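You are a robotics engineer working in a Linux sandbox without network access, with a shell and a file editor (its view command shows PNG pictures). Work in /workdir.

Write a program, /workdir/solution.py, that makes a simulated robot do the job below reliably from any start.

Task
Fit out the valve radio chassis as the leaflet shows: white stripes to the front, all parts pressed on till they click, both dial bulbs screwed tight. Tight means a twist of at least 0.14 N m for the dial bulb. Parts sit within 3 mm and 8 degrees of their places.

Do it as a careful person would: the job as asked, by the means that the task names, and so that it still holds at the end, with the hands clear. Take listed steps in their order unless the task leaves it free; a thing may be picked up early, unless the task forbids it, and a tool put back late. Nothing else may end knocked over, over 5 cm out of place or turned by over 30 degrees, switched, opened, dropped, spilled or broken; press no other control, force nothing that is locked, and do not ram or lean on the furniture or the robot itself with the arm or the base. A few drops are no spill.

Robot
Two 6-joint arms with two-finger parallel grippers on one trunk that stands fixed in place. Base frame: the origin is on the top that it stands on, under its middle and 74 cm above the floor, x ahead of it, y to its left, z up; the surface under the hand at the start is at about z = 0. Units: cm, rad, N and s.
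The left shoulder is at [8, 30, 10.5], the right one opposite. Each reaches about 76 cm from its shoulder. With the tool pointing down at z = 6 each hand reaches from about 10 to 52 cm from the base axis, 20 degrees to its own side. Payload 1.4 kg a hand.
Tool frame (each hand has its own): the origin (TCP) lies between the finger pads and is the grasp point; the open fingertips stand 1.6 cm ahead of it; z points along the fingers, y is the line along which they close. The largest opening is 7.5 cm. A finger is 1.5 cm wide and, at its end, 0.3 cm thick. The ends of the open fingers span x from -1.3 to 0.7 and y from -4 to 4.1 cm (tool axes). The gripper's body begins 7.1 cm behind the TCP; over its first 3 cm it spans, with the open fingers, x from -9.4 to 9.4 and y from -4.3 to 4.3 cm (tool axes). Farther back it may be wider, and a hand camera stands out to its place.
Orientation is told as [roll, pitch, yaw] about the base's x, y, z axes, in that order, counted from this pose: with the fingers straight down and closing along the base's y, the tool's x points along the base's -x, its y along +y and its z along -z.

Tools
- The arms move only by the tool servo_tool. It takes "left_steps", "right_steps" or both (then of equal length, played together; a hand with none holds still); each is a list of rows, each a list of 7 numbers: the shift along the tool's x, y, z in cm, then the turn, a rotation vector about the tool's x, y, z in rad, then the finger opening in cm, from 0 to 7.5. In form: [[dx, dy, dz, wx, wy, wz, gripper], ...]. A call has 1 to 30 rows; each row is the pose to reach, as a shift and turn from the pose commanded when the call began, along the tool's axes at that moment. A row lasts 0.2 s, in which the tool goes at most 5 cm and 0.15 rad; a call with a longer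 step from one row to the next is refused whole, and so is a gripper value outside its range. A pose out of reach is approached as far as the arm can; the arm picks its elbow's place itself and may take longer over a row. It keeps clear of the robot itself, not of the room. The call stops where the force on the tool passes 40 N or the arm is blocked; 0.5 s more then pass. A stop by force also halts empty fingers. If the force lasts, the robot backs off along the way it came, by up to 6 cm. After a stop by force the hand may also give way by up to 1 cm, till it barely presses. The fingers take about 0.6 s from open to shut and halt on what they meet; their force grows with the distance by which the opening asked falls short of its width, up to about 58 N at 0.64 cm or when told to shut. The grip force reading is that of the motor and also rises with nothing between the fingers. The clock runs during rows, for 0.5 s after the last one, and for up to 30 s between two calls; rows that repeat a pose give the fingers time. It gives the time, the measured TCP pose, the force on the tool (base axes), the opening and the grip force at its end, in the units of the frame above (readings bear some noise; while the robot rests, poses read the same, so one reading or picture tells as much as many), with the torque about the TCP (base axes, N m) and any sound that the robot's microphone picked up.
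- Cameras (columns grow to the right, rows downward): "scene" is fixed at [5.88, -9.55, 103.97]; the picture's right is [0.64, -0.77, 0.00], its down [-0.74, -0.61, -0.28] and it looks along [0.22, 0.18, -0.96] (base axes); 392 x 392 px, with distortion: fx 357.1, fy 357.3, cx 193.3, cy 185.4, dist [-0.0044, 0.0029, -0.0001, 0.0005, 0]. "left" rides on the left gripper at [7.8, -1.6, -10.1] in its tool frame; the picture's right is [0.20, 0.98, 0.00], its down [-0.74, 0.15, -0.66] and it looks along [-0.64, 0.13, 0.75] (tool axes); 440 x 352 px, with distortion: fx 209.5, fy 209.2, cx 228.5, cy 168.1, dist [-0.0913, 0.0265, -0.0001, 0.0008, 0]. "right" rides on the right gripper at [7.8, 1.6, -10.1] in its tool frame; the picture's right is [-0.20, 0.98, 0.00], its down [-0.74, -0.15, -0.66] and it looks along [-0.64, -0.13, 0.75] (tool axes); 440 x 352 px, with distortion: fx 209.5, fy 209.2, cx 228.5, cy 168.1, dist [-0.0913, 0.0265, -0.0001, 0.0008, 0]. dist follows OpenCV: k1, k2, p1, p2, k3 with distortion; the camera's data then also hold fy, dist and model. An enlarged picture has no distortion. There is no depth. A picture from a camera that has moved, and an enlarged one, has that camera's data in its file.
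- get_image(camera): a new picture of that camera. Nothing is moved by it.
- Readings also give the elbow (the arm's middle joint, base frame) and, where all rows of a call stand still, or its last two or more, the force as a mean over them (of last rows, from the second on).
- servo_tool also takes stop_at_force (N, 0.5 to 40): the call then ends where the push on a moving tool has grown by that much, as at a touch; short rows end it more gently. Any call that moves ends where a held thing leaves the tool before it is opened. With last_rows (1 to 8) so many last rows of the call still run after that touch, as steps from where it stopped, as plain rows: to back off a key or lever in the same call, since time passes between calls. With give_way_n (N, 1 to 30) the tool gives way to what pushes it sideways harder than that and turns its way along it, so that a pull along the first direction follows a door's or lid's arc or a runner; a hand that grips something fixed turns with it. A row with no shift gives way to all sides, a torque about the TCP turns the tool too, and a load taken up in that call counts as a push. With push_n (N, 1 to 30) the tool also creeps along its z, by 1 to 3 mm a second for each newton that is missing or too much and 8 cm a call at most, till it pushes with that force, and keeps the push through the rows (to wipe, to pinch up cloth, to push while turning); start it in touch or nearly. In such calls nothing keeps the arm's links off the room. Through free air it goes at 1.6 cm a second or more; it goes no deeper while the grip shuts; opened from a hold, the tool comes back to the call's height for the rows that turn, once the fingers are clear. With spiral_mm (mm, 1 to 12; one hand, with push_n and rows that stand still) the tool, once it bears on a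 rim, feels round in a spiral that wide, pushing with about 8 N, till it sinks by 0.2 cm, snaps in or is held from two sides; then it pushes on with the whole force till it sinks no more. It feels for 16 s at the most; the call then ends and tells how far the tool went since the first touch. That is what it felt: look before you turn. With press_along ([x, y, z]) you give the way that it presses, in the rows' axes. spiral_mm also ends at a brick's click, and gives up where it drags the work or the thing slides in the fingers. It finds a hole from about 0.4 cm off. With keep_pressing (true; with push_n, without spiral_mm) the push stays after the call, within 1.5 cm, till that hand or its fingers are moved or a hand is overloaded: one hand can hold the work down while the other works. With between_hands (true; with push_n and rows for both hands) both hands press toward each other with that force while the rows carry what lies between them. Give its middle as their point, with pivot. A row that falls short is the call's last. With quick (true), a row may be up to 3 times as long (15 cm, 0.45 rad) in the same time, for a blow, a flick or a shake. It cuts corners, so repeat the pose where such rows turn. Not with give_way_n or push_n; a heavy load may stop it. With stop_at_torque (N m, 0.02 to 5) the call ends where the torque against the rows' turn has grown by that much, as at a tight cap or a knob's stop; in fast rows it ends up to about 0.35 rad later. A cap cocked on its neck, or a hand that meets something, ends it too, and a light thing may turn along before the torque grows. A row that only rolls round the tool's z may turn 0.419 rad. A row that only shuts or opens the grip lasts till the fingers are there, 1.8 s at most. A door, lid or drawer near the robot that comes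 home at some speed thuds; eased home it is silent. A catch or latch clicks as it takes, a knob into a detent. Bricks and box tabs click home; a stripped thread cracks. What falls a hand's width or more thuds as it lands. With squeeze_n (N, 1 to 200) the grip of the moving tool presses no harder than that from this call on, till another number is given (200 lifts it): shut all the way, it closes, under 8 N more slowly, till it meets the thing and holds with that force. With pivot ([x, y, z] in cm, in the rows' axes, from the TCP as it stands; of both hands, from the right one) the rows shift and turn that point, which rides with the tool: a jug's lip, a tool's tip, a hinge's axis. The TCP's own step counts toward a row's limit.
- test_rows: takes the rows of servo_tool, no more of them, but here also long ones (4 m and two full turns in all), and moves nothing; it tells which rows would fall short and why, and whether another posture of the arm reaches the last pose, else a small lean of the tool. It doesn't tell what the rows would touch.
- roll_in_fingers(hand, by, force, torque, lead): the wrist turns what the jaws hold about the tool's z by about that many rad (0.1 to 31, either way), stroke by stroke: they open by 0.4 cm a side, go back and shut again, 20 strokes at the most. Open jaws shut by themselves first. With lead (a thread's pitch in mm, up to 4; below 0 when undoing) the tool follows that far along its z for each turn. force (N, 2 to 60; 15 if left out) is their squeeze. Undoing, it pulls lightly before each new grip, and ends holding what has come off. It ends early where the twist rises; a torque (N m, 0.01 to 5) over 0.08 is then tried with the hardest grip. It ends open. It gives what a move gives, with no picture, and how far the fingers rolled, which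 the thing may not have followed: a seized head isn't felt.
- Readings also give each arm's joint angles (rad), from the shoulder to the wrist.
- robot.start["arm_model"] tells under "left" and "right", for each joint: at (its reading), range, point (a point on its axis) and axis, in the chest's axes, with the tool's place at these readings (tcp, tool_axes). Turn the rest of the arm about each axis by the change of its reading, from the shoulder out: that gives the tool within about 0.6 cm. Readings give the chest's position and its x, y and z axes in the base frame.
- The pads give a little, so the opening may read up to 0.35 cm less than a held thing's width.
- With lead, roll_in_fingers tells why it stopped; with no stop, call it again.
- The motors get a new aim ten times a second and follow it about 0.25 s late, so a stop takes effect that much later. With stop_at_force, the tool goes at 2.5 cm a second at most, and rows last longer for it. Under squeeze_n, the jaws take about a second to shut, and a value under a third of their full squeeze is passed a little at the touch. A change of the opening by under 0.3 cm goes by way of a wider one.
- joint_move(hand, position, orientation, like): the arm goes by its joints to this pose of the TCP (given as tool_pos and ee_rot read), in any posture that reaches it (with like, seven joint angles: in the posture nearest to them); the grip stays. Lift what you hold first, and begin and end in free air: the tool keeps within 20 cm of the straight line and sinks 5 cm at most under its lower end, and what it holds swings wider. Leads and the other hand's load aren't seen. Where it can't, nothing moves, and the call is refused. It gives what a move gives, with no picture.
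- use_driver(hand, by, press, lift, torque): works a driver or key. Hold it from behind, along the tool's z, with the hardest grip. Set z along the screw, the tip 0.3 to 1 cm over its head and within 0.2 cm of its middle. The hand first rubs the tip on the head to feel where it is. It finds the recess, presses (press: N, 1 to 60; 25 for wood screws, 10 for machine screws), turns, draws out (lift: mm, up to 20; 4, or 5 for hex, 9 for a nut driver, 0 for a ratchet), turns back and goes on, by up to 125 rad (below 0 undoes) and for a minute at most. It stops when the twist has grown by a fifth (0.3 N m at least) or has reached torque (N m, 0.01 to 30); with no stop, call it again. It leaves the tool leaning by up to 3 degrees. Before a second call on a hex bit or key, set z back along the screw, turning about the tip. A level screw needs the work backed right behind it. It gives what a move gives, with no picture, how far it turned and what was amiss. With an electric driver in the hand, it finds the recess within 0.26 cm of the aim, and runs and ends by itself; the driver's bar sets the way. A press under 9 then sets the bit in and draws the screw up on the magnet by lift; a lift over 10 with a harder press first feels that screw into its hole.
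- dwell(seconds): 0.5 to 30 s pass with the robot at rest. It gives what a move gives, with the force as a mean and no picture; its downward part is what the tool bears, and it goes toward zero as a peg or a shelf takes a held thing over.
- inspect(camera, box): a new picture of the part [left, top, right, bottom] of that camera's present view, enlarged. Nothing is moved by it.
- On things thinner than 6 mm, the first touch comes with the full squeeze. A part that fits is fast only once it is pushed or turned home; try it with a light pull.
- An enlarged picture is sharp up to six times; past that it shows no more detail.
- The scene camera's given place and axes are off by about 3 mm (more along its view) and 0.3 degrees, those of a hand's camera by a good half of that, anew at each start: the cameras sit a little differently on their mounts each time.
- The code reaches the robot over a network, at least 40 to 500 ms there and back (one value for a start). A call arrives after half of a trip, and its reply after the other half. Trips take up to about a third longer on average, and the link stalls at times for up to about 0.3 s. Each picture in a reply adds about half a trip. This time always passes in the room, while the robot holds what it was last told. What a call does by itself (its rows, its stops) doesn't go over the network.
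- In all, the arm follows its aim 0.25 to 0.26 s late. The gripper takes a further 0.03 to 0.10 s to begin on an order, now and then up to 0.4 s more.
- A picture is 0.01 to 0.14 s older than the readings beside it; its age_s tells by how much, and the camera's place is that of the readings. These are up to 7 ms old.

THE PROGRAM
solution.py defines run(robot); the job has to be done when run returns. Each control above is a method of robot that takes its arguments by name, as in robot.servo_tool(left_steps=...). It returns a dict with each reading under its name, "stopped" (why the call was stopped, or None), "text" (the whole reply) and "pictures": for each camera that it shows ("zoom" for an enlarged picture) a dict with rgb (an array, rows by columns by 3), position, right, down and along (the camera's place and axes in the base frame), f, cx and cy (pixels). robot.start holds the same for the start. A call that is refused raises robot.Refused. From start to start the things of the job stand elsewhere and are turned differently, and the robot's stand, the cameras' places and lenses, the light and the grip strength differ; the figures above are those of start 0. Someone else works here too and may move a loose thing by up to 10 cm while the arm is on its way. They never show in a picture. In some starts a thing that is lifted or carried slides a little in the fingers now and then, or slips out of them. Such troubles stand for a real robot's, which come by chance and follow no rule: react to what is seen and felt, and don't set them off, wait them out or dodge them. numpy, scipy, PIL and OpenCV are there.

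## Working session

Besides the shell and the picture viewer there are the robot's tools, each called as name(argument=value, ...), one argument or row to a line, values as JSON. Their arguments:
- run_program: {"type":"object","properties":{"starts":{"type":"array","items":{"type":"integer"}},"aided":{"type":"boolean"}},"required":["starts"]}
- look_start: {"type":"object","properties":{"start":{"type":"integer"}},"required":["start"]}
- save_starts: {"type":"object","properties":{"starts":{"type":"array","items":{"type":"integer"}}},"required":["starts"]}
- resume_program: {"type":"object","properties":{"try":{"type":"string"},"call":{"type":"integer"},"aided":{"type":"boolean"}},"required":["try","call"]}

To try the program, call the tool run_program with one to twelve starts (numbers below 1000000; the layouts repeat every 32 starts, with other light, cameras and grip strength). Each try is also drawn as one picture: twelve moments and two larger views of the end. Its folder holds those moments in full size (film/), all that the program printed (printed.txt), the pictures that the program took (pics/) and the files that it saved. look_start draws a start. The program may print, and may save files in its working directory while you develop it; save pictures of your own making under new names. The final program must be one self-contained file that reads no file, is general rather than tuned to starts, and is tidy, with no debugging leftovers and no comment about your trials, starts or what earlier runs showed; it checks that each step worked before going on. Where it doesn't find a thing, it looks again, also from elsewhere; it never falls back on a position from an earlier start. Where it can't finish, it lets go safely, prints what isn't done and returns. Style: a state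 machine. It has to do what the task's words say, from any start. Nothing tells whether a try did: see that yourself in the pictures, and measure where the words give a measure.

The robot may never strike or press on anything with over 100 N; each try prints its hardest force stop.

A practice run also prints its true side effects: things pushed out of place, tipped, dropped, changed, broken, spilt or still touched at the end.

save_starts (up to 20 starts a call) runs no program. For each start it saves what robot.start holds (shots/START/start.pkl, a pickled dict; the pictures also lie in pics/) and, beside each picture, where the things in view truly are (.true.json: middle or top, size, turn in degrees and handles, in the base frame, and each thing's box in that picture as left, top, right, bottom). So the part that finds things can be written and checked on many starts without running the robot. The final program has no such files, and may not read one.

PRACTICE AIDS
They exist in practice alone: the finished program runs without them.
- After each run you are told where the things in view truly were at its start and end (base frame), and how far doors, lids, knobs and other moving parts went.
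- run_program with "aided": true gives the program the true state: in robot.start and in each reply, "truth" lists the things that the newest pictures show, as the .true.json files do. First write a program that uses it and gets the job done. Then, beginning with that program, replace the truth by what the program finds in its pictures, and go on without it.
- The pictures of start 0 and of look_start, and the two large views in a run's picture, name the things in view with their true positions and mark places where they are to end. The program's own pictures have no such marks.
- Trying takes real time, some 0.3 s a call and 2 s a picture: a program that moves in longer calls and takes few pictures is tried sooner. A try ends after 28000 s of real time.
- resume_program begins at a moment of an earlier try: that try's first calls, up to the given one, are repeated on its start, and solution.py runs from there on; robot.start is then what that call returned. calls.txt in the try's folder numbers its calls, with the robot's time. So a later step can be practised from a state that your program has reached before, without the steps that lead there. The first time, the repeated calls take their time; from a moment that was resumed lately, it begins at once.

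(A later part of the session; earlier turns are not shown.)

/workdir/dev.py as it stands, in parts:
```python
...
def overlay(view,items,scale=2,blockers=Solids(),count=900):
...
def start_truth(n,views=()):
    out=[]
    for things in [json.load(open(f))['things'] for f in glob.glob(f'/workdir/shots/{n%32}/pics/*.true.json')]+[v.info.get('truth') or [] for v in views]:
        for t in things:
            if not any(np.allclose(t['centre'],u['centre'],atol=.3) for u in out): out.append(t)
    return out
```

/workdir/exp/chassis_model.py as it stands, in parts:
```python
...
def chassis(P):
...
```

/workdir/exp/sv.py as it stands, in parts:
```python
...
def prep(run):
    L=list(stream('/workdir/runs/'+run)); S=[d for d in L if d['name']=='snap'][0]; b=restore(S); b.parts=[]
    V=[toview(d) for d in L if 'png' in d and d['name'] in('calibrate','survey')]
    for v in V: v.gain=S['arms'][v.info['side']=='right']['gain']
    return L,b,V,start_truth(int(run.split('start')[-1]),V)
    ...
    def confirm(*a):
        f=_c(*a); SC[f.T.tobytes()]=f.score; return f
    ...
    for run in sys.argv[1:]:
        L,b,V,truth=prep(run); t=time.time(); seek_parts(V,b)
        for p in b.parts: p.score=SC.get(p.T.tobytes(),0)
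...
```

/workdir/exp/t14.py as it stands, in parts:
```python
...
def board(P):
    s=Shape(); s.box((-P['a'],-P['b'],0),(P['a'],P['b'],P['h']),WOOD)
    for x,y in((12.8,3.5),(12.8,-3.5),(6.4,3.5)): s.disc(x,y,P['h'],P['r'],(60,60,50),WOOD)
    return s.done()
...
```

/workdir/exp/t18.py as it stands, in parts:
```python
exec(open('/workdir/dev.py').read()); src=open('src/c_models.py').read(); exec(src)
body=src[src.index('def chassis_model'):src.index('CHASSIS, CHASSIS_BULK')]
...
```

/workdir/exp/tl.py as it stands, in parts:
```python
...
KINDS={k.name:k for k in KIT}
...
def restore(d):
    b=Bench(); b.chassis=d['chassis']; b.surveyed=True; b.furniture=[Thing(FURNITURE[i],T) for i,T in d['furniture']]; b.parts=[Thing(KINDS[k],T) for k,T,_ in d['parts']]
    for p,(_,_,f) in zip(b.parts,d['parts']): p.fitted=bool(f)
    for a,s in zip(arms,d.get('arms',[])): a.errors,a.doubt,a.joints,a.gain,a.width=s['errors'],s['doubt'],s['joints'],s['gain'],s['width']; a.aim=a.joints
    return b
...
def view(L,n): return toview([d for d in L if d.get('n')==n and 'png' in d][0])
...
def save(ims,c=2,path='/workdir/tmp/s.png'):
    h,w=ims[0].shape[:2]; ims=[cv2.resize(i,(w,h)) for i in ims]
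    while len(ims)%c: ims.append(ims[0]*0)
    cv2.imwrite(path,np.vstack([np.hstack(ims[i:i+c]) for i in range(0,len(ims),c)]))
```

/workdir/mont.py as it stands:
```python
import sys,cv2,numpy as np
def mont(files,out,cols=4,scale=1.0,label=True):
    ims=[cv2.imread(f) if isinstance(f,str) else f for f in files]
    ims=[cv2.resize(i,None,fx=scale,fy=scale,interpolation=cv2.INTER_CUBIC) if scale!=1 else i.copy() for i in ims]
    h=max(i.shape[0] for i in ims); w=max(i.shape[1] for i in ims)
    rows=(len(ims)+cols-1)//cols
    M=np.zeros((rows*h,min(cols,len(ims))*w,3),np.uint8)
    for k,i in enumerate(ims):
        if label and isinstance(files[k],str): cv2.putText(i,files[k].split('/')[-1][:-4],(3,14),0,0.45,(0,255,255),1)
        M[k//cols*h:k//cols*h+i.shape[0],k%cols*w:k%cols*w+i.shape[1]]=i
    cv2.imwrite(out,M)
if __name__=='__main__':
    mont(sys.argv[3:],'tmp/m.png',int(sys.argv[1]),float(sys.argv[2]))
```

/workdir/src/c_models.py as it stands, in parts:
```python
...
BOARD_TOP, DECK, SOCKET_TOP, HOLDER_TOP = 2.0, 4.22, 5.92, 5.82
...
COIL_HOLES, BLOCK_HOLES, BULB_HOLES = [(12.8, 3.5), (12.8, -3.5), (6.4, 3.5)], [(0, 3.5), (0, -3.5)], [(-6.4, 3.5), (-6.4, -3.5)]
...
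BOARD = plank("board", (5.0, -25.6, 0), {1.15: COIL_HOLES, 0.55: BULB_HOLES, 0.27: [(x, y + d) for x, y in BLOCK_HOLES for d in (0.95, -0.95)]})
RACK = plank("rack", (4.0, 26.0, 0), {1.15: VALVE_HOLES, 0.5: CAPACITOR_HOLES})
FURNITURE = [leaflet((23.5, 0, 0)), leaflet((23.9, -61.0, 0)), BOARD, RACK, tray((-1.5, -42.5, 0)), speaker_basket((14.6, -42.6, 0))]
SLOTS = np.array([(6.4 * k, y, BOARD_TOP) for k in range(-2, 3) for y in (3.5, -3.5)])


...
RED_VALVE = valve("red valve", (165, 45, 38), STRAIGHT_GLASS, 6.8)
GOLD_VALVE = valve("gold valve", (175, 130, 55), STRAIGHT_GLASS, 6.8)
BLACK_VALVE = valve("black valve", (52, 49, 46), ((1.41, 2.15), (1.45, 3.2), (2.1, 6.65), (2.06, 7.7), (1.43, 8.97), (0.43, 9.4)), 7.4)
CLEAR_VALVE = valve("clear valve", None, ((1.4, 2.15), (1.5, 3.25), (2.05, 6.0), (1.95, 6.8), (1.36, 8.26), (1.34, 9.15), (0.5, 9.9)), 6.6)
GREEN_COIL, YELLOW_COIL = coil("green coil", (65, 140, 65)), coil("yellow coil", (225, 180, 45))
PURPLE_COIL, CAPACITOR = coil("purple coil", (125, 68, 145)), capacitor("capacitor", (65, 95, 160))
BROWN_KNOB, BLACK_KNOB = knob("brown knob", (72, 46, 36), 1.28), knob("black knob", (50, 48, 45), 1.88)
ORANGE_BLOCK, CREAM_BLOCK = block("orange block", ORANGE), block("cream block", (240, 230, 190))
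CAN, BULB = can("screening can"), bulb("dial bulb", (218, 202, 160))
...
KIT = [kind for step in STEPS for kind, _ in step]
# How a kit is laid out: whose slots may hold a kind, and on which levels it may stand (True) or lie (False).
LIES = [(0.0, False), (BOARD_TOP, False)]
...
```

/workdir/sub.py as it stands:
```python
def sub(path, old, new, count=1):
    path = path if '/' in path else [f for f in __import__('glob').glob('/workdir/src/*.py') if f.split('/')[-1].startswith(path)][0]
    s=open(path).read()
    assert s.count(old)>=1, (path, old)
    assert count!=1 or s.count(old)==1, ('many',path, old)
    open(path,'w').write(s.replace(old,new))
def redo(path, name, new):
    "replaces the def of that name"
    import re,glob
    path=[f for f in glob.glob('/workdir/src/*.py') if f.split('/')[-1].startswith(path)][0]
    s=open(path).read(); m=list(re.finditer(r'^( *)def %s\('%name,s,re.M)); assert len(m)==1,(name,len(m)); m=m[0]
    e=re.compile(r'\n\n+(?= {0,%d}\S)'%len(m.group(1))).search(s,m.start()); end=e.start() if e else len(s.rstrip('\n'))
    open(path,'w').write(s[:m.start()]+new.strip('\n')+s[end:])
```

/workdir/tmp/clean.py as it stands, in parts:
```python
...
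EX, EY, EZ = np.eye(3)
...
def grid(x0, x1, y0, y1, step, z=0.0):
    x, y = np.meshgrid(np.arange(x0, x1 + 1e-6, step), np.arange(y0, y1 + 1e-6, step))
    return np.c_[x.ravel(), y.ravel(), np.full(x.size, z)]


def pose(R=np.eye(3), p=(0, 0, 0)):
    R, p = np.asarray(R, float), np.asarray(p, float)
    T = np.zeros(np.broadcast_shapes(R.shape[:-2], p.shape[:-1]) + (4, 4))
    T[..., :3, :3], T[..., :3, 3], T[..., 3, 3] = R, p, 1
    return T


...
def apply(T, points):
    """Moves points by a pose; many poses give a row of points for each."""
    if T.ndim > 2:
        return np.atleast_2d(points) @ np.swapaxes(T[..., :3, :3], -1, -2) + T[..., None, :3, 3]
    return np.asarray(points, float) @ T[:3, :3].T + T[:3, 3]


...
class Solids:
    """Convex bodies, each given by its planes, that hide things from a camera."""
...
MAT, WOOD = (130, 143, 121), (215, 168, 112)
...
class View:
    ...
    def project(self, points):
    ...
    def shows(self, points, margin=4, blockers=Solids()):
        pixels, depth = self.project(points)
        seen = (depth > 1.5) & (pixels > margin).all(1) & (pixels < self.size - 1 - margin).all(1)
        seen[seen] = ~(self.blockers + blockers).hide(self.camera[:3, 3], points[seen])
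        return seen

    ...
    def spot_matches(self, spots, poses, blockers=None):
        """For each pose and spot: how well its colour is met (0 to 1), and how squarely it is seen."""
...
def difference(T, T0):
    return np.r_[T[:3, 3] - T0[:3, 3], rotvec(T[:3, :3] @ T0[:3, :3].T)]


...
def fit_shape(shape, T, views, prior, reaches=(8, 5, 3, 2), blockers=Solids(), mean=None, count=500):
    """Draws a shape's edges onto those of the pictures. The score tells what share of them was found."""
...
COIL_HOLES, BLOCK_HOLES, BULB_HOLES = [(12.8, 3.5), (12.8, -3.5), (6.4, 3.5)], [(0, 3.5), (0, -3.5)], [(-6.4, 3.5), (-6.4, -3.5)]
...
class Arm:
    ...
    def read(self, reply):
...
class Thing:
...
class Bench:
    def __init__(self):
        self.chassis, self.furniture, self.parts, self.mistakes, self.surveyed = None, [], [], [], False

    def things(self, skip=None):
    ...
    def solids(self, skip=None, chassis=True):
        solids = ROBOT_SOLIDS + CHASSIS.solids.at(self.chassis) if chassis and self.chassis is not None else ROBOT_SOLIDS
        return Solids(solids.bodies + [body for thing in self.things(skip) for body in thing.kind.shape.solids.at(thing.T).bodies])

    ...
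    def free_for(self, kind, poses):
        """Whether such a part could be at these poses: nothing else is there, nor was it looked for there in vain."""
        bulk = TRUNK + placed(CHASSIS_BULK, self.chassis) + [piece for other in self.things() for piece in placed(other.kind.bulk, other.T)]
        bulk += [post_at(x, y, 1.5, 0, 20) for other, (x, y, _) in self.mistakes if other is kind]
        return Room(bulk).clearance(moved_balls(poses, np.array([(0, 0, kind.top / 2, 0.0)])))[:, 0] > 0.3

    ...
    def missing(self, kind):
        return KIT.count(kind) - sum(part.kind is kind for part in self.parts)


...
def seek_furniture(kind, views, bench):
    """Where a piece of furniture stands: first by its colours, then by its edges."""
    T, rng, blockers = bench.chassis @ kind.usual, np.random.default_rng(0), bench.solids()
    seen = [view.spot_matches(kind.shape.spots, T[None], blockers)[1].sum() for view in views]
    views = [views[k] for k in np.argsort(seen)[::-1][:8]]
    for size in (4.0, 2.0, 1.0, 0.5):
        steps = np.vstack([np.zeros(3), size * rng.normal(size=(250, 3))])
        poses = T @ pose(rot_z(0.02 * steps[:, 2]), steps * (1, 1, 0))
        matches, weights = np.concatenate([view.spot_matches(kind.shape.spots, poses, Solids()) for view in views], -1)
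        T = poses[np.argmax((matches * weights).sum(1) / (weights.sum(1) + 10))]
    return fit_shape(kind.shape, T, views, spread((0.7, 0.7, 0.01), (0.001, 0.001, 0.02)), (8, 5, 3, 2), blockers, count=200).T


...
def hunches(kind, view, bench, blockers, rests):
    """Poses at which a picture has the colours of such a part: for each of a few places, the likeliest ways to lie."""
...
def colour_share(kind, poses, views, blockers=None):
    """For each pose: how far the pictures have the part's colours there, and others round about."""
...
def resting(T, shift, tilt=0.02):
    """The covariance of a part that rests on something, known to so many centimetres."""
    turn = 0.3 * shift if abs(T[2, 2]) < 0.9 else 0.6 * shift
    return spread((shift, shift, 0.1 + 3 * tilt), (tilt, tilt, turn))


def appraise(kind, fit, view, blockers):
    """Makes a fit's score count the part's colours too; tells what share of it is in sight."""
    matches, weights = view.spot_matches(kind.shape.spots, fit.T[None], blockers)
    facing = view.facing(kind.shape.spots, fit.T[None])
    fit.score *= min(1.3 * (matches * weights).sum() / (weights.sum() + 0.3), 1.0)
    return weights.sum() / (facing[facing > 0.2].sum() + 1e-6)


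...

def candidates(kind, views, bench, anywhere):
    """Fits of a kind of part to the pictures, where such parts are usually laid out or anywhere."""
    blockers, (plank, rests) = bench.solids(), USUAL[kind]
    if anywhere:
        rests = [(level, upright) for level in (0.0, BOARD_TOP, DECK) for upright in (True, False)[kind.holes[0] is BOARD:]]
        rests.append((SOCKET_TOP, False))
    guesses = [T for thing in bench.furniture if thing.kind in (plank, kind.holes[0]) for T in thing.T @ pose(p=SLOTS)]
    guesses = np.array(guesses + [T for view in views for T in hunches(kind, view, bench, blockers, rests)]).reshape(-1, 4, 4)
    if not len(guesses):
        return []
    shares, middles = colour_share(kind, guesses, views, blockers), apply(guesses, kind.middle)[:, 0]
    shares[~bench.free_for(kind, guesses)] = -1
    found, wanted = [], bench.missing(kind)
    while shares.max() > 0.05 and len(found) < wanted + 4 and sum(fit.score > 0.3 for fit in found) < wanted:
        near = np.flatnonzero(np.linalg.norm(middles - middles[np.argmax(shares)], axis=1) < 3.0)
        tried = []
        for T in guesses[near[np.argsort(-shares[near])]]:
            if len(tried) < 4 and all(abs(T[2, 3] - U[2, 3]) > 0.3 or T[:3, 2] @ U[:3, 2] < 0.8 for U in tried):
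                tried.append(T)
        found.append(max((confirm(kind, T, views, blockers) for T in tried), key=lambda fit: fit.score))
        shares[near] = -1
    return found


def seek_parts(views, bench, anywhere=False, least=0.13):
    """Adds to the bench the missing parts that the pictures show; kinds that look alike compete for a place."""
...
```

```bash
cd /workdir; cat > exp/t66.py <<'E'
__name__='x'; exec(open('/workdir/exp/sv.py').read())
L,b,V,truth=prep(sys.argv[1]); k=int(sys.argv[2]); f=b.furniture[k]; b.furniture=b.furniture[:k]; bl=b.solids()
T=b.chassis@f.kind.usual
seen=np.array([v.spot_matches(f.kind.shape.spots,T[None],bl)[1].sum() for v in V]); o=np.argsort(-seen)[:6]; print(seen[o])
save([overlay(V[i],[(f.kind.shape,f.T)],1.25,count=500) for i in o],3)
E
python exp/t66.py 021_start5 3
```

```text
[51.959 37.16  24.53  23.04  16.792 13.894]
```

View /workdir/tmp/s.png

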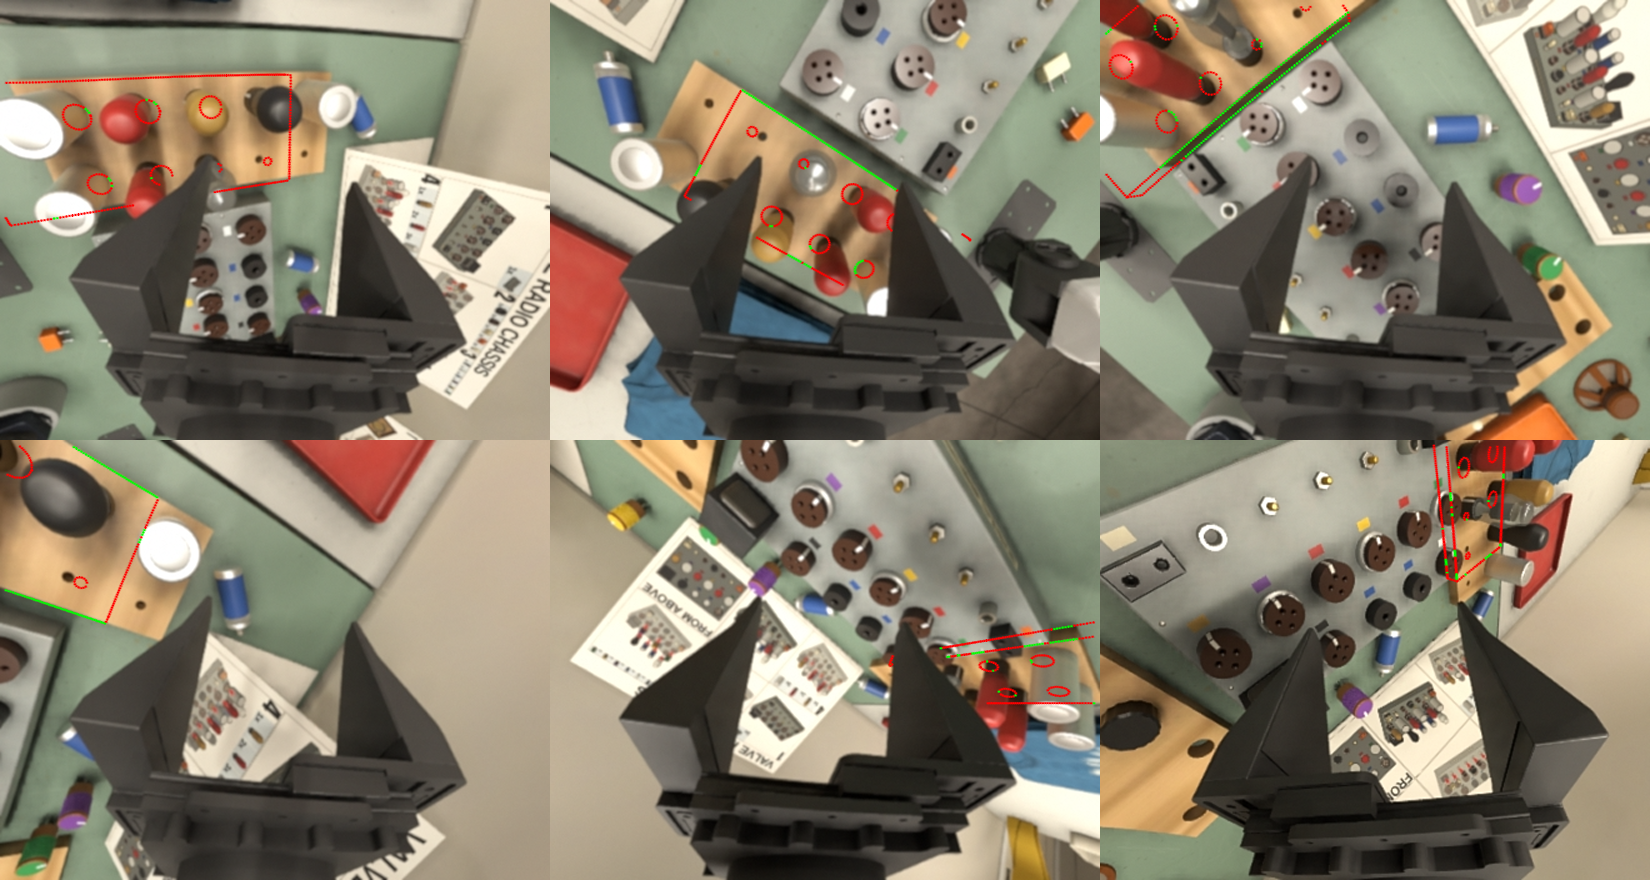

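```bash
cd /workdir; cat > exp/t67.py <<'E'
exec(open('/workdir/dev.py').read())
for n in range(32):
    tr=start_truth(n)
    ch=[t for t in tr if 'radio' in t['name']]
    if not ch: continue
    g=[t for t in tr if 'gold' in t['name']]; c=np.array(ch[0]['centre'])
    o=np.array(g[0]['centre'])-(0,3.5,0) if g else c
    f=lambda t,o:'%s(%.0f,%.0f,%.1f%s)'%(t['name'][:3],*(np.array(t['centre'])-o)[:2],t['centre'][2],'_' if t['tilt']>30 else '')
    odd=[t for t in tr if ('valve' in t['name'] and t is not ch[0] or 'can' in t['name']) and not np.allclose((np.array(t['centre'])-o)[:2],SL,atol=.4) ] if 0 else None
    S=np.array([(6.4*k,y) for k in range(-2,3) for y in(3.5,-3.5)])
    print(n,c[:2],'rack',(o-c)[:2].round(0),' '.join(f(t,o) for t in tr if ('valve' in t['name'] and t is not ch[0] or 'can' in t['name']) and np.abs(S-(np.array(t['centre'])-o)[:2]).max(1).min()>.3),'|',' '.join(f(t,c) for t in tr if 'bulb' in t['name'] or 'knob' in t['name'] or ('coil' in t['name'] and abs(t['centre'][2]-3.1)>.2) or ('capac' in t['name'] and abs(t['centre'][2]-1.5)>.2)))
E
python exp/t67.py
```

```text
0 [30. 12.] rack [-1. 25.] scr(13,4,5.6) scr(-12,-4,5.6) | dia(-2,-22,2.7) dia(-2,-29,2.7) bro(-6,-24,3.0) bro(-10,-31,3.0)
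1 [30.4 21.9] rack [ 4. 26.]  | bro(-4,-24,3.0) bro(-15,-24,3.0)
2 [30. 42.] rack [ 5. 26.]  | pur(11,-22,3.6) dia(-2,-22,2.7) dia(-2,-29,2.7)
3 [28.5 12.2] rack [ 6. 25.] scr(10,-4,5.6) | gre(19,-22,3.6) dia(-0,-22,2.7) dia(-0,-29,2.7)
4 [25.  7.] rack [ 5. 26.]  | dia(-2,-22,2.7) dia(-2,-29,2.7)
5 [30. 12.] rack [ 3. 25.]  | dia(-4,-24,2.7) dia(-3,-31,2.7)
6 [25. 32.] rack [ 4. 27.]  | bro(-7,-24,3.0) bro(4,-30,3.0)
7 [30. 12.] rack [-0. 26.]  | gre(21,-17,1.5_) dia(-2,-22,2.7) dia(-2,-29,2.7) bro(-9,-20,3.0) bro(-8,-28,3.0)
8 [28.8 16.6] rack [ 3. 26.] red(-7,-3,5.8) cle(-0,-4,6.2) bla(6,3,6.0) scr(13,3,5.6) scr(-13,4,5.6) scr(-13,-3,5.6) | dia(-0,-22,2.7) dia(-0,-29,2.7)
9 [30. 12.] rack [ 1. 26.]  | dia(-2,-22,2.7) dia(-2,-29,2.7)
10 [30.9 32.4] rack [ 4. 26.]  | dia(-2,-22,2.7) bro(5,-25,3.0)
12 [30. 17.] rack [ 5. 26.] scr(-14,4,5.6) | blu(14,16,1.9_) dia(-2,-22,2.7) dia(-2,-29,2.7)
13 [30.2 12. ] rack [ 6. 26.] cle(-0,-4,6.2) bla(6,3,6.0) scr(13,3,5.6) scr(-13,4,5.6) scr(-13,-3,5.6) | dia(-2,-22,2.7) dia(-2,-29,2.7)
14 [27.2 41.7] rack [ 4. 26.] red(-6,4,5.8) red(-7,-3,5.8) cle(-0,-4,6.2) bla(6,3,6.0) scr(13,3,5.6) scr(-13,4,5.6) scr(-13,-3,5.6) | bro(-6,-24,3.0) bro(7,-29,3.0)
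15 [23.3 17.4] rack [ 6. 25.]  | dia(0,-22,2.7) dia(0,-29,2.7)
16 [25.4 12.4] rack [ 9. 25.]  | dia(4,-22,2.7) dia(4,-29,2.7)
17 [25.7 21.6] rack [ 5. 26.] scr(-13,4,5.6) scr(-13,-3,5.6) | dia(3,-22,2.7) dia(3,-29,2.7)
18 [24.2 36.5] rack [ 6. 26.]  | bro(-6,-26,3.0) bro(8,-24,3.0)
19 [30.6 12.5] rack [ 4. 25.]  | dia(-2,-30,2.7) bro(-9,-22,3.0)
20 [29.5 21. ] rack [-2. 26.]  | pur(12,-23,3.6) dia(-1,-22,2.7) dia(-1,-29,2.7)
21 [31.3 12.5] rack [ 3. 25.]  | dia(-5,-23,2.7) dia(-5,-30,2.7) bro(-11,-22,3.0)
22 [25. 12.] rack [ 5. 26.]  | yel(18,-12,1.5_) dia(-2,-22,2.7) dia(-2,-29,2.7)
23 [27.8 12.5] rack [ 7. 26.] scr(-13,-4,5.6) | bro(7,-24,3.0) bro(-3,-30,3.0) bla(13,-28,3.0)
24 [29.7 12.6] rack [ 5. 25.]  | dia(-1,-23,2.7) dia(-1,-30,2.7)
26 [30. 32.] rack [ 5. 26.]  | gre(18,-22,3.6) yel(11,-22,3.6) dia(-2,-29,2.7) bro(-8,-22,3.0)
27 [26.3 12.1] rack [ 8. 25.] scr(13,3,5.6) scr(-13,4,5.6) scr(-13,-3,5.6) | dia(2,-22,2.7) dia(2,-29,2.7)
28 [25. 12.] rack [ 5. 26.]  | dia(-2,-21,2.7) dia(-2,-28,2.7) bro(-8,-21,3.0)
29 [30. 12.] rack [ 6. 25.]  | dia(-1,-21,2.7) dia(-1,-28,2.7)
30 [30. 12.] rack [ 3. 26.] red(-6,3,5.8) red(-6,-4,5.8) cle(0,-4,6.2) scr(13,4,5.6) scr(-13,3,5.6) scr(-12,-4,5.6) | pur(19,-17,1.5_) dia(-2,-23,2.7) dia(-1,-30,2.7) bro(3,-31,3.0)
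31 [29.7 21.7] rack [ 3. 26.] scr(13,3,5.6) | pur(11,-22,3.6) dia(-2,-22,2.7) dia(-2,-29,2.7)
```

```bash
cd /workdir; cp -r src src_bak2; cat sub.py; cat > tmp/ed.py <<'E'
from sub import *
sub('c','''SLOTS = np.array([(6.4 * k, y, BOARD_TOP) for k in range(-2, 3) for y in (3.5, -3.5)])
''','')
s=open('src/c_models.py').read(); i=s.index('# How a kit is laid out')
s=s[:i]+'''KINDS = list(dict.fromkeys(KIT))
# How a kit is laid out: where on which plank a kind may be, and on which levels it may stand (True) or lie (False).
LIES = [(0.0, False), (BOARD_TOP, False)]
USUAL = {**{kind: (*kind.holes, []) for kind in (RED_VALVE, GOLD_VALVE, BLACK_VALVE, CLEAR_VALVE, BULB)},
         **{kind: (*kind.holes, LIES) for kind in (CAPACITOR, ORANGE_BLOCK, CREAM_BLOCK)},
         **{kind: (BOARD, COIL_HOLES, LIES + [(0.0, True), (BOARD_TOP, True)]) for kind in (PURPLE_COIL, YELLOW_COIL, GREEN_COIL)},
         **{kind: (None, [], [(BOARD_TOP, True)]) for kind in (BLACK_KNOB, BROWN_KNOB)},
         CAN: (RACK, [(12.8, 3.5), (-12.8, 3.5), (-12.8, -3.5)], [(BOARD_TOP, True)])}
'''
open('src/c_models.py','w').write(s)
sub('f','''    for size in (4.0, 2.0, 1.0, 0.5):
''','''    spots = kind.shape.spots
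    swapped = np.c_[spots[:, :6], spots[0, 6:] + MAT - spots[:, 6:]]
    for size in (4.0, 3.0, 2.0, 1.0, 0.5):
''')
sub('f','''        matches, weights = np.concatenate([view.spot_matches(kind.shape.spots, poses, Solids()) for view in views], -1)
''','''        matches, weights = np.concatenate([view.spot_matches(spots, poses, Solids()) for view in views], -1)
        matches -= np.hstack([view.spot_matches(swapped, poses)[0] for view in views])
''')
redo('f','candidates','''def candidates(kind, views, bench, anywhere):
    """Fits of a kind of part to the pictures, where such parts are usually laid out or anywhere."""
    blockers, (plank, places, rests) = bench.solids(), USUAL[kind]
    if anywhere:
        levels = (0.0, BOARD_TOP, DECK, SOCKET_TOP) if kind in bench.dropped else (0.0, BOARD_TOP)
        rests = [(level, upright) for level in levels for upright in (True, False)[not kind.stands or level == SOCKET_TOP:]]
    guesses = [thing.T @ pose(p=(x, y, BOARD_TOP)) for thing in bench.furniture if thing.kind is plank for x, y in places]
    guesses = np.array(guesses + [T for view in views for T in hunches(kind, view, bench, blockers, rests)]).reshape(-1, 4, 4)
    if not len(guesses):
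        return []
    shares, middles = colour_share(kind, guesses, views, blockers), apply(guesses, kind.middle)[:, 0]
    shares[:len(places)] += 0.1 if rests else 1.0
    shares[~bench.free_for(kind, guesses)] = -1
    found, wanted = [], bench.missing(kind)
    while shares.max() > 0.05 and len(found) < wanted + 4 and sum(fit.score > 0.3 for fit in found) < wanted:
        near = np.flatnonzero(np.linalg.norm(middles - middles[np.argmax(shares)], axis=1) < 3.0)
        tried = []
        for T in guesses[near[np.argsort(-shares[near])]]:
            if len(tried) < 4 and all(abs(T[2, 3] - U[2, 3]) > 0.3 or T[:3, 2] @ U[:3, 2] < 0.8 for U in tried):
                tried.append(T)
        found.append(max((confirm(kind, T, views, blockers) for T in tried), key=lambda fit: fit.score))
        found[-1].score += 0 if rests else 0.15
        shares[near] = -1
    return found
''')
redo('f','seek_parts','''def seek_parts(views, bench, anywhere=False):
    """Adds to the bench the missing parts that the pictures show: first the plain cases, then those that are left."""
    for least in (0.33, 0.2) if anywhere else (0.33, 0.14):
        found = [(kind, fit) for kind in filter(bench.missing, KINDS) for fit in candidates(kind, views, bench, anywhere)]
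        for kind, fit in sorted(found, key=lambda pair: -pair[1].score):
            if fit.score > least and bench.missing(kind) and bench.free_for(kind, fit.T[None])[0]:
                bench.parts.append(Thing(kind, fit.T))
''')
sub('f','''        self.chassis, self.furniture, self.parts, self.mistakes, self.surveyed = None, [], [], [], False
''','''        self.chassis, self.furniture, self.parts, self.surveyed = None, [], [], False
        self.mistakes, self.dropped = [], set()
''')
E
python tmp/ed.py; sed -i 's/^KINDS=/KN=/; s/KINDS\[k\]/KN[k]/' exp/tl.py
python - <<'E'
s=open('/workdir/exp/sv.py').read()
s=s.replace("t=time.time(); seek_parts(V,b)","t=time.time(); old=b.furniture; b.furniture=[]\n        for k in FURNITURE: b.furniture.append(Thing(k,seek_furniture(k,V,b)))\n        print('  moved',[(f.kind.name,difference(f.T,o.T)[[0,1,5]].round(2)) for f,o in zip(b.furniture,old) if np.abs(difference(f.T,o.T)).max()>.4],'%.0fs'%(time.time()-t)); seek_parts(V,b)")
open('/workdir/exp/sv.py','w').write(s)
E
cat > svall.sh <<'E'
(python exp/sv.py 017_start0 017_start5 021_start{0,1,2,3,4} > tmp/o1.txt 2>&1 & python exp/sv.py 021_start{5,6,7,8,9,10,12} > tmp/o2.txt 2>&1; wait); cat tmp/o1.txt tmp/o2.txt
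E
bash svall.sh
```

```text
def sub(path, old, new, count=1):
    path = path if '/' in path else [f for f in __import__('glob').glob('/workdir/src/*.py') if f.split('/')[-1].startswith(path)][0]
    s=open(path).read()
    assert s.count(old)>=1, (path, old)
    assert count!=1 or s.count(old)==1, ('many',path, old)
    open(path,'w').write(s.replace(old,new))
def redo(path, name, new):
    "replaces the def of that name"
    import re,glob
    path=[f for f in glob.glob('/workdir/src/*.py') if f.split('/')[-1].startswith(path)][0]
    s=open(path).read(); m=list(re.finditer(r'^( *)def %s\('%name,s,re.M)); assert len(m)==1,(name,len(m)); m=m[0]
    e=re.compile(r'\n\n+(?= {0,%d}\S)'%len(m.group(1))).search(s,m.start()); end=e.start() if e else len(s.rstrip('\n'))
    open(path,'w').write(s[:m.start()]+new.strip('\n')+s[end:])
  moved [('leaflet', array([-0.01, -0.97, -0.  ])), ('tray', array([-0.46, -0.02, -0.01]))] 11s
017_start0 31s brokno 0.66 redval 0.50 blaval 0.40 redval 0.38 ?creblo_ 0.50 scrcan 0.49 ?orablo_ 0.47 diabul 0.32 scrcan 0.46 ?blakno 0.46 scrcan 0.43 cap_ 0.43 golval 0.26 brokno 0.38 yelcoi 0.37 cap_ 0.35 diabul 0.20 purcoi 0.34 grecoi 0.34 cleval 0.43  MISSING []
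  moved [('rack', array([ 5.46, -0.04, -0.  ]))] 11s
017_start5 31s blaval 0.45 ?creblo_ 0.59 redval 0.42 redval 0.40 diabul 0.36 cleval 0.35 ?blakno 0.49 scrcan 0.47 scrcan 0.46 yelcoi 0.44 ?orablo_ 0.43 ?brokno 0.42 cap_ 0.39 golval 0.24 scrcan 0.37 cap_ 0.35 diabul 0.17 purcoi 0.28 grecoi 0.26  MISSING ['brown knob']
  moved [] 9s
021_start0 33s blaval 0.55 redval 0.46 scrcan 0.51 scrcan 0.49 redval 0.34 ?creblo_ 0.49 cap_ 0.47 brokno 0.46 golval 0.26 yelcoi 0.40 scrcan 0.39 cap_ 0.39 brokno 0.39 ?blakno 0.35 purcoi 0.34 cleval 0.40 grecoi 0.28 ?orablo_ 0.27 diabul 0.00 diabul 0.00  MISSING []
  moved [] 9s
021_start1 28s brokno 0.61 redval 0.44 diabul 0.43 brokno 0.58 diabul 0.43 ?creblo_ 0.58 blaval 0.41 scrcan 0.56 blakno 0.51 redval 0.36 scrcan 0.50 golval 0.30 ?orablo_ 0.42 grecoi 0.41 scrcan 0.41 cap_ 0.39 cap_ 0.39 yelcoi 0.38 purcoi 0.34 cleval 0.41  MISSING []
  moved [] 11s
021_start2 33s redval 0.51 blaval 0.50 cleval 0.50 redval 0.48 ?brokno 0.62 scrcan 0.58 diabul 0.42 blakno 0.55 diabul 0.38 golval 0.37 scrcan 0.51 cap_ 0.48 ?orablo_ 0.47 purcoi 0.45 scrcan 0.45 cap_ 0.43 yelcoi 0.41 ?creblo_ 0.37 grecoi 0.34  MISSING ['brown knob']
  moved [] 9s
021_start3 38s ?brokno 0.64 redval 0.44 redval 0.43 ?blakno 0.53 blaval 0.35 ?orablo_ 0.49 diabul 0.31 golval 0.31 ?brokno 0.45 diabul 0.30 cleval 0.29 cap_ 0.39 yelcoi 0.38 scrcan 0.38 scrcan 0.38 grecoi 0.35 scrcan 0.35 ?creblo_ 0.36 cap_ 0.32 purcoi 0.30  MISSING []
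  moved [] 9s
021_start4 34s redval 0.52 redval 0.45 ?brokno 0.55 scrcan 0.54 blaval 0.39 ?blakno 0.51 ?creblo_ 0.50 diabul 0.34 scrcan 0.47 yelcoi 0.47 cap_ 0.46 scrcan 0.45 ?brokno 0.44 diabul 0.27 golval 0.26 grecoi 0.35 cleval 0.44 !!cap_ 0.35 [49. 36.] purcoi 0.30 ?orablo_ 0.26  MISSING []
  moved [('rack', array([ 5.43, -0.03,  0.  ]))] 12s
021_start5 42s redval 0.53 blaval 0.48 ?blakno 0.59 redval 0.41 ?orablo_ 0.50 yelcoi 0.49 scrcan 0.48 scrcan 0.47 ?creblo_ 0.47 diabul 0.30 cap_ 0.44 diabul 0.27 golval 0.26 ?brokno 0.39 scrcan 0.39 cleval 0.43 cap_ 0.37 purcoi 0.32 grecoi 0.23  MISSING ['brown knob']
  moved [] 9s
021_start6 31s redval 0.51 diabul 0.50 redval 0.48 brokno 0.63 blaval 0.43 blakno 0.57 scrcan 0.57 scrcan 0.56 ?creblo_ 0.53 diabul 0.37 golval 0.35 cap_ 0.50 scrcan 0.50 yelcoi 0.44 cap_ 0.44 brokno 0.38 orablo_ 0.38 cleval 0.40 purcoi 0.33 grecoi 0.28  MISSING []
  moved [] 9s
021_start7 39s redval 0.56 blaval 0.49 brokno 0.58 redval 0.41 ?blakno 0.53 cleval 0.32 diabul 0.31 scrcan 0.46 cap_ 0.43 scrcan 0.40 diabul 0.24 cap_ 0.39 brokno 0.37 ?creblo_ 0.35 ?orablo_ 0.35 golval 0.18 purcoi 0.33 yelcoi 0.30 scrcan 0.27 grecoi_ 0.16  MISSING []
  moved [] 10s
021_start8 43s redval 0.54 blaval 0.52 redval 0.52 ?brokno 0.59 ?brokno 0.58 diabul 0.42 scrcan 0.53 diabul 0.36 ?blakno 0.49 scrcan 0.47 ?orablo_ 0.44 yelcoi 0.43 golval 0.26 cap_ 0.41 scrcan 0.40 cap_ 0.35 cleval 0.37 ?creblo_ 0.35 grecoi 0.31 purcoi 0.30  MISSING []
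  moved [('leaflet', array([-0.01, -8.11,  0.  ]))] 9s
021_start9 27s redval 0.52 ?brokno 0.66 blaval 0.49 redval 0.47 ?orablo_ 0.54 ?blakno 0.52 scrcan 0.51 golval 0.33 scrcan 0.47 cap_ 0.47 yelcoi 0.46 cap_ 0.45 scrcan 0.40 ?creblo_ 0.37 purcoi 0.36 cleval 0.35 grecoi 0.33 diabul 0.08 ?brokno 0.20 diabul 0.03  MISSING []
  moved [] 8s
021_start10 29s redval 0.52 ?brokno 0.64 brokno 0.55 ?blakno 0.54 scrcan 0.53 ?orablo_ 0.53 redval 0.37 diabul 0.36 scrcan 0.51 golval 0.33 diabul 0.32 blaval 0.31 cap_ 0.46 yelcoi 0.42 scrcan 0.39 ?creblo_ 0.37 cap_ 0.37 cleval 0.38 purcoi 0.29 grecoi 0.23  MISSING []
  moved [('leaflet', array([ 0.11, -0.5 , -0.01]))] 9s
021_start12 24s ?brokno 0.66 redval 0.41 ?creblo_ 0.55 diabul 0.36 blaval 0.31 ?orablo_ 0.46 redval 0.31 scrcan 0.45 scrcan 0.44 cap_ 0.44 scrcan 0.44 diabul 0.28 yelcoi 0.43 ?brokno 0.43 golval 0.22 ?blakno 0.35 purcoi 0.34 cleval 0.48 cap_ 0.32 grecoi 0.31  MISSING []
```

```bash
cd /workdir; cat > exp/t68.py <<'E'
__name__='x'; exec(open('/workdir/exp/sv.py').read())
ims=[]
for run in sys.argv[1:]:
    L,b,V,truth=prep(run); board=b.furniture[2]; bl=b.solids()
    c=board.T[:3,3]+2*EZ; pts=apply(board.T,grid(-14,14,-5,5,2,2))
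    sc=[v.shows(pts,4,bl).mean()/np.linalg.norm(v.camera[:3,3]-c) for v in V]
    for i in np.argsort(sc)[::-1][:3]:
        ims.append(overlay(V[i],[(BULB.shape,board.T@pose(p=(x,y,2))) for x,y in BULB_HOLES],1.25,count=30))
    for x,y in BULB_HOLES:
        T=board.T@pose(p=(x,y,2))
        for v in V:
            if v.shows(apply(T,BULB.middle)[None],12,bl)[0]:
                f=fit_shape(BULB.shape,T,[v],resting(T,.5),(5,3,2),bl,count=150); s=f.score; appraise(BULB,f,v,bl)
                px=v.project(apply(f.T,BULB.middle))[0].round().astype(int)
                print(run,v.info['n'],'%.0fcm'%np.linalg.norm(v.camera[:3,3]-T[:3,3]),'%.2f %.2f'%(s,f.score),(v.rgb[px[1],px[0]]*v.gain).round(),end=' | ')
        print()
save(ims,3)
E
python exp/t68.py 021_start0 021_start5 021_start2
```

```text
021_start0 1 46cm 0.00 0.00 [193. 176. 141.] | 021_start0 2 36cm 0.48 0.22 [232. 214. 171.] | 021_start0 3 45cm 0.75 0.46 [200. 179. 139.] | 021_start0 5 37cm 0.57 0.42 [219. 200. 159.] | 021_start0 7 33cm 0.03 0.00 [208. 162. 111.] | 021_start0 16 51cm 0.58 0.33 [202. 182. 141.] | 021_start0 18 36cm 0.62 0.21 [238. 235. 195.] | 
021_start0 3 51cm 0.67 0.34 [193. 168. 128.] | 021_start0 5 41cm 0.56 0.32 [199. 173. 132.] | 021_start0 7 31cm 0.05 0.00 [228. 183. 131.] | 021_start0 8 31cm 0.32 0.27 [159. 140. 107.] | 021_start0 14 41cm 0.67 0.55 [228. 210. 169.] | 021_start0 18 38cm 0.60 0.15 [238. 219. 174.] | 
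021_start5 7 31cm 0.64 0.36 [255. 257. 221.] | 021_start5 12 37cm 0.54 0.24 [233. 224. 189.] | 021_start5 18 46cm 0.63 0.41 [169. 144. 105.] | 
021_start5 7 30cm 0.62 0.35 [255. 257. 229.] | 021_start5 8 31cm 0.45 0.39 [171. 148. 114.] | 021_start5 12 39cm 0.53 0.21 [219. 197. 156.] | 021_start5 15 55cm 0.66 0.27 [221. 199. 160.] | 021_start5 16 42cm 0.58 0.26 [233. 230. 203.] | 021_start5 18 43cm 0.60 0.37 [177. 149. 109.] | 
021_start2 4 34cm 0.49 0.47 [201. 184. 147.] | 021_start2 5 32cm 0.58 0.58 [211. 195. 158.] | 021_start2 6 38cm 0.71 0.53 [231. 214. 175.] | 021_start2 7 47cm 0.43 0.27 [213. 199. 166.] | 021_start2 14 37cm 0.55 0.39 [156. 132.  99.] | 021_start2 16 37cm 0.40 0.40 [244. 238. 207.] | 021_start2 18 47cm 0.57 0.39 [179. 156. 118.] | 
021_start2 5 31cm 0.38 0.38 [228. 218. 186.] | 021_start2 6 37cm 0.71 0.55 [243. 227. 187.] | 021_start2 7 43cm 0.58 0.46 [197. 182. 149.] | 021_start2 9 30cm 0.47 0.47 [166. 149. 117.] | 021_start2 10 33cm 0.48 0.44 [168. 151. 119.] | 021_start2 14 32cm 0.64 0.51 [178. 154. 119.] | 021_start2 16 39cm 0.64 0.58 [241. 224. 186.] | 021_start2 18 51cm 0.64 0.40 [175. 148. 107.] | 
```

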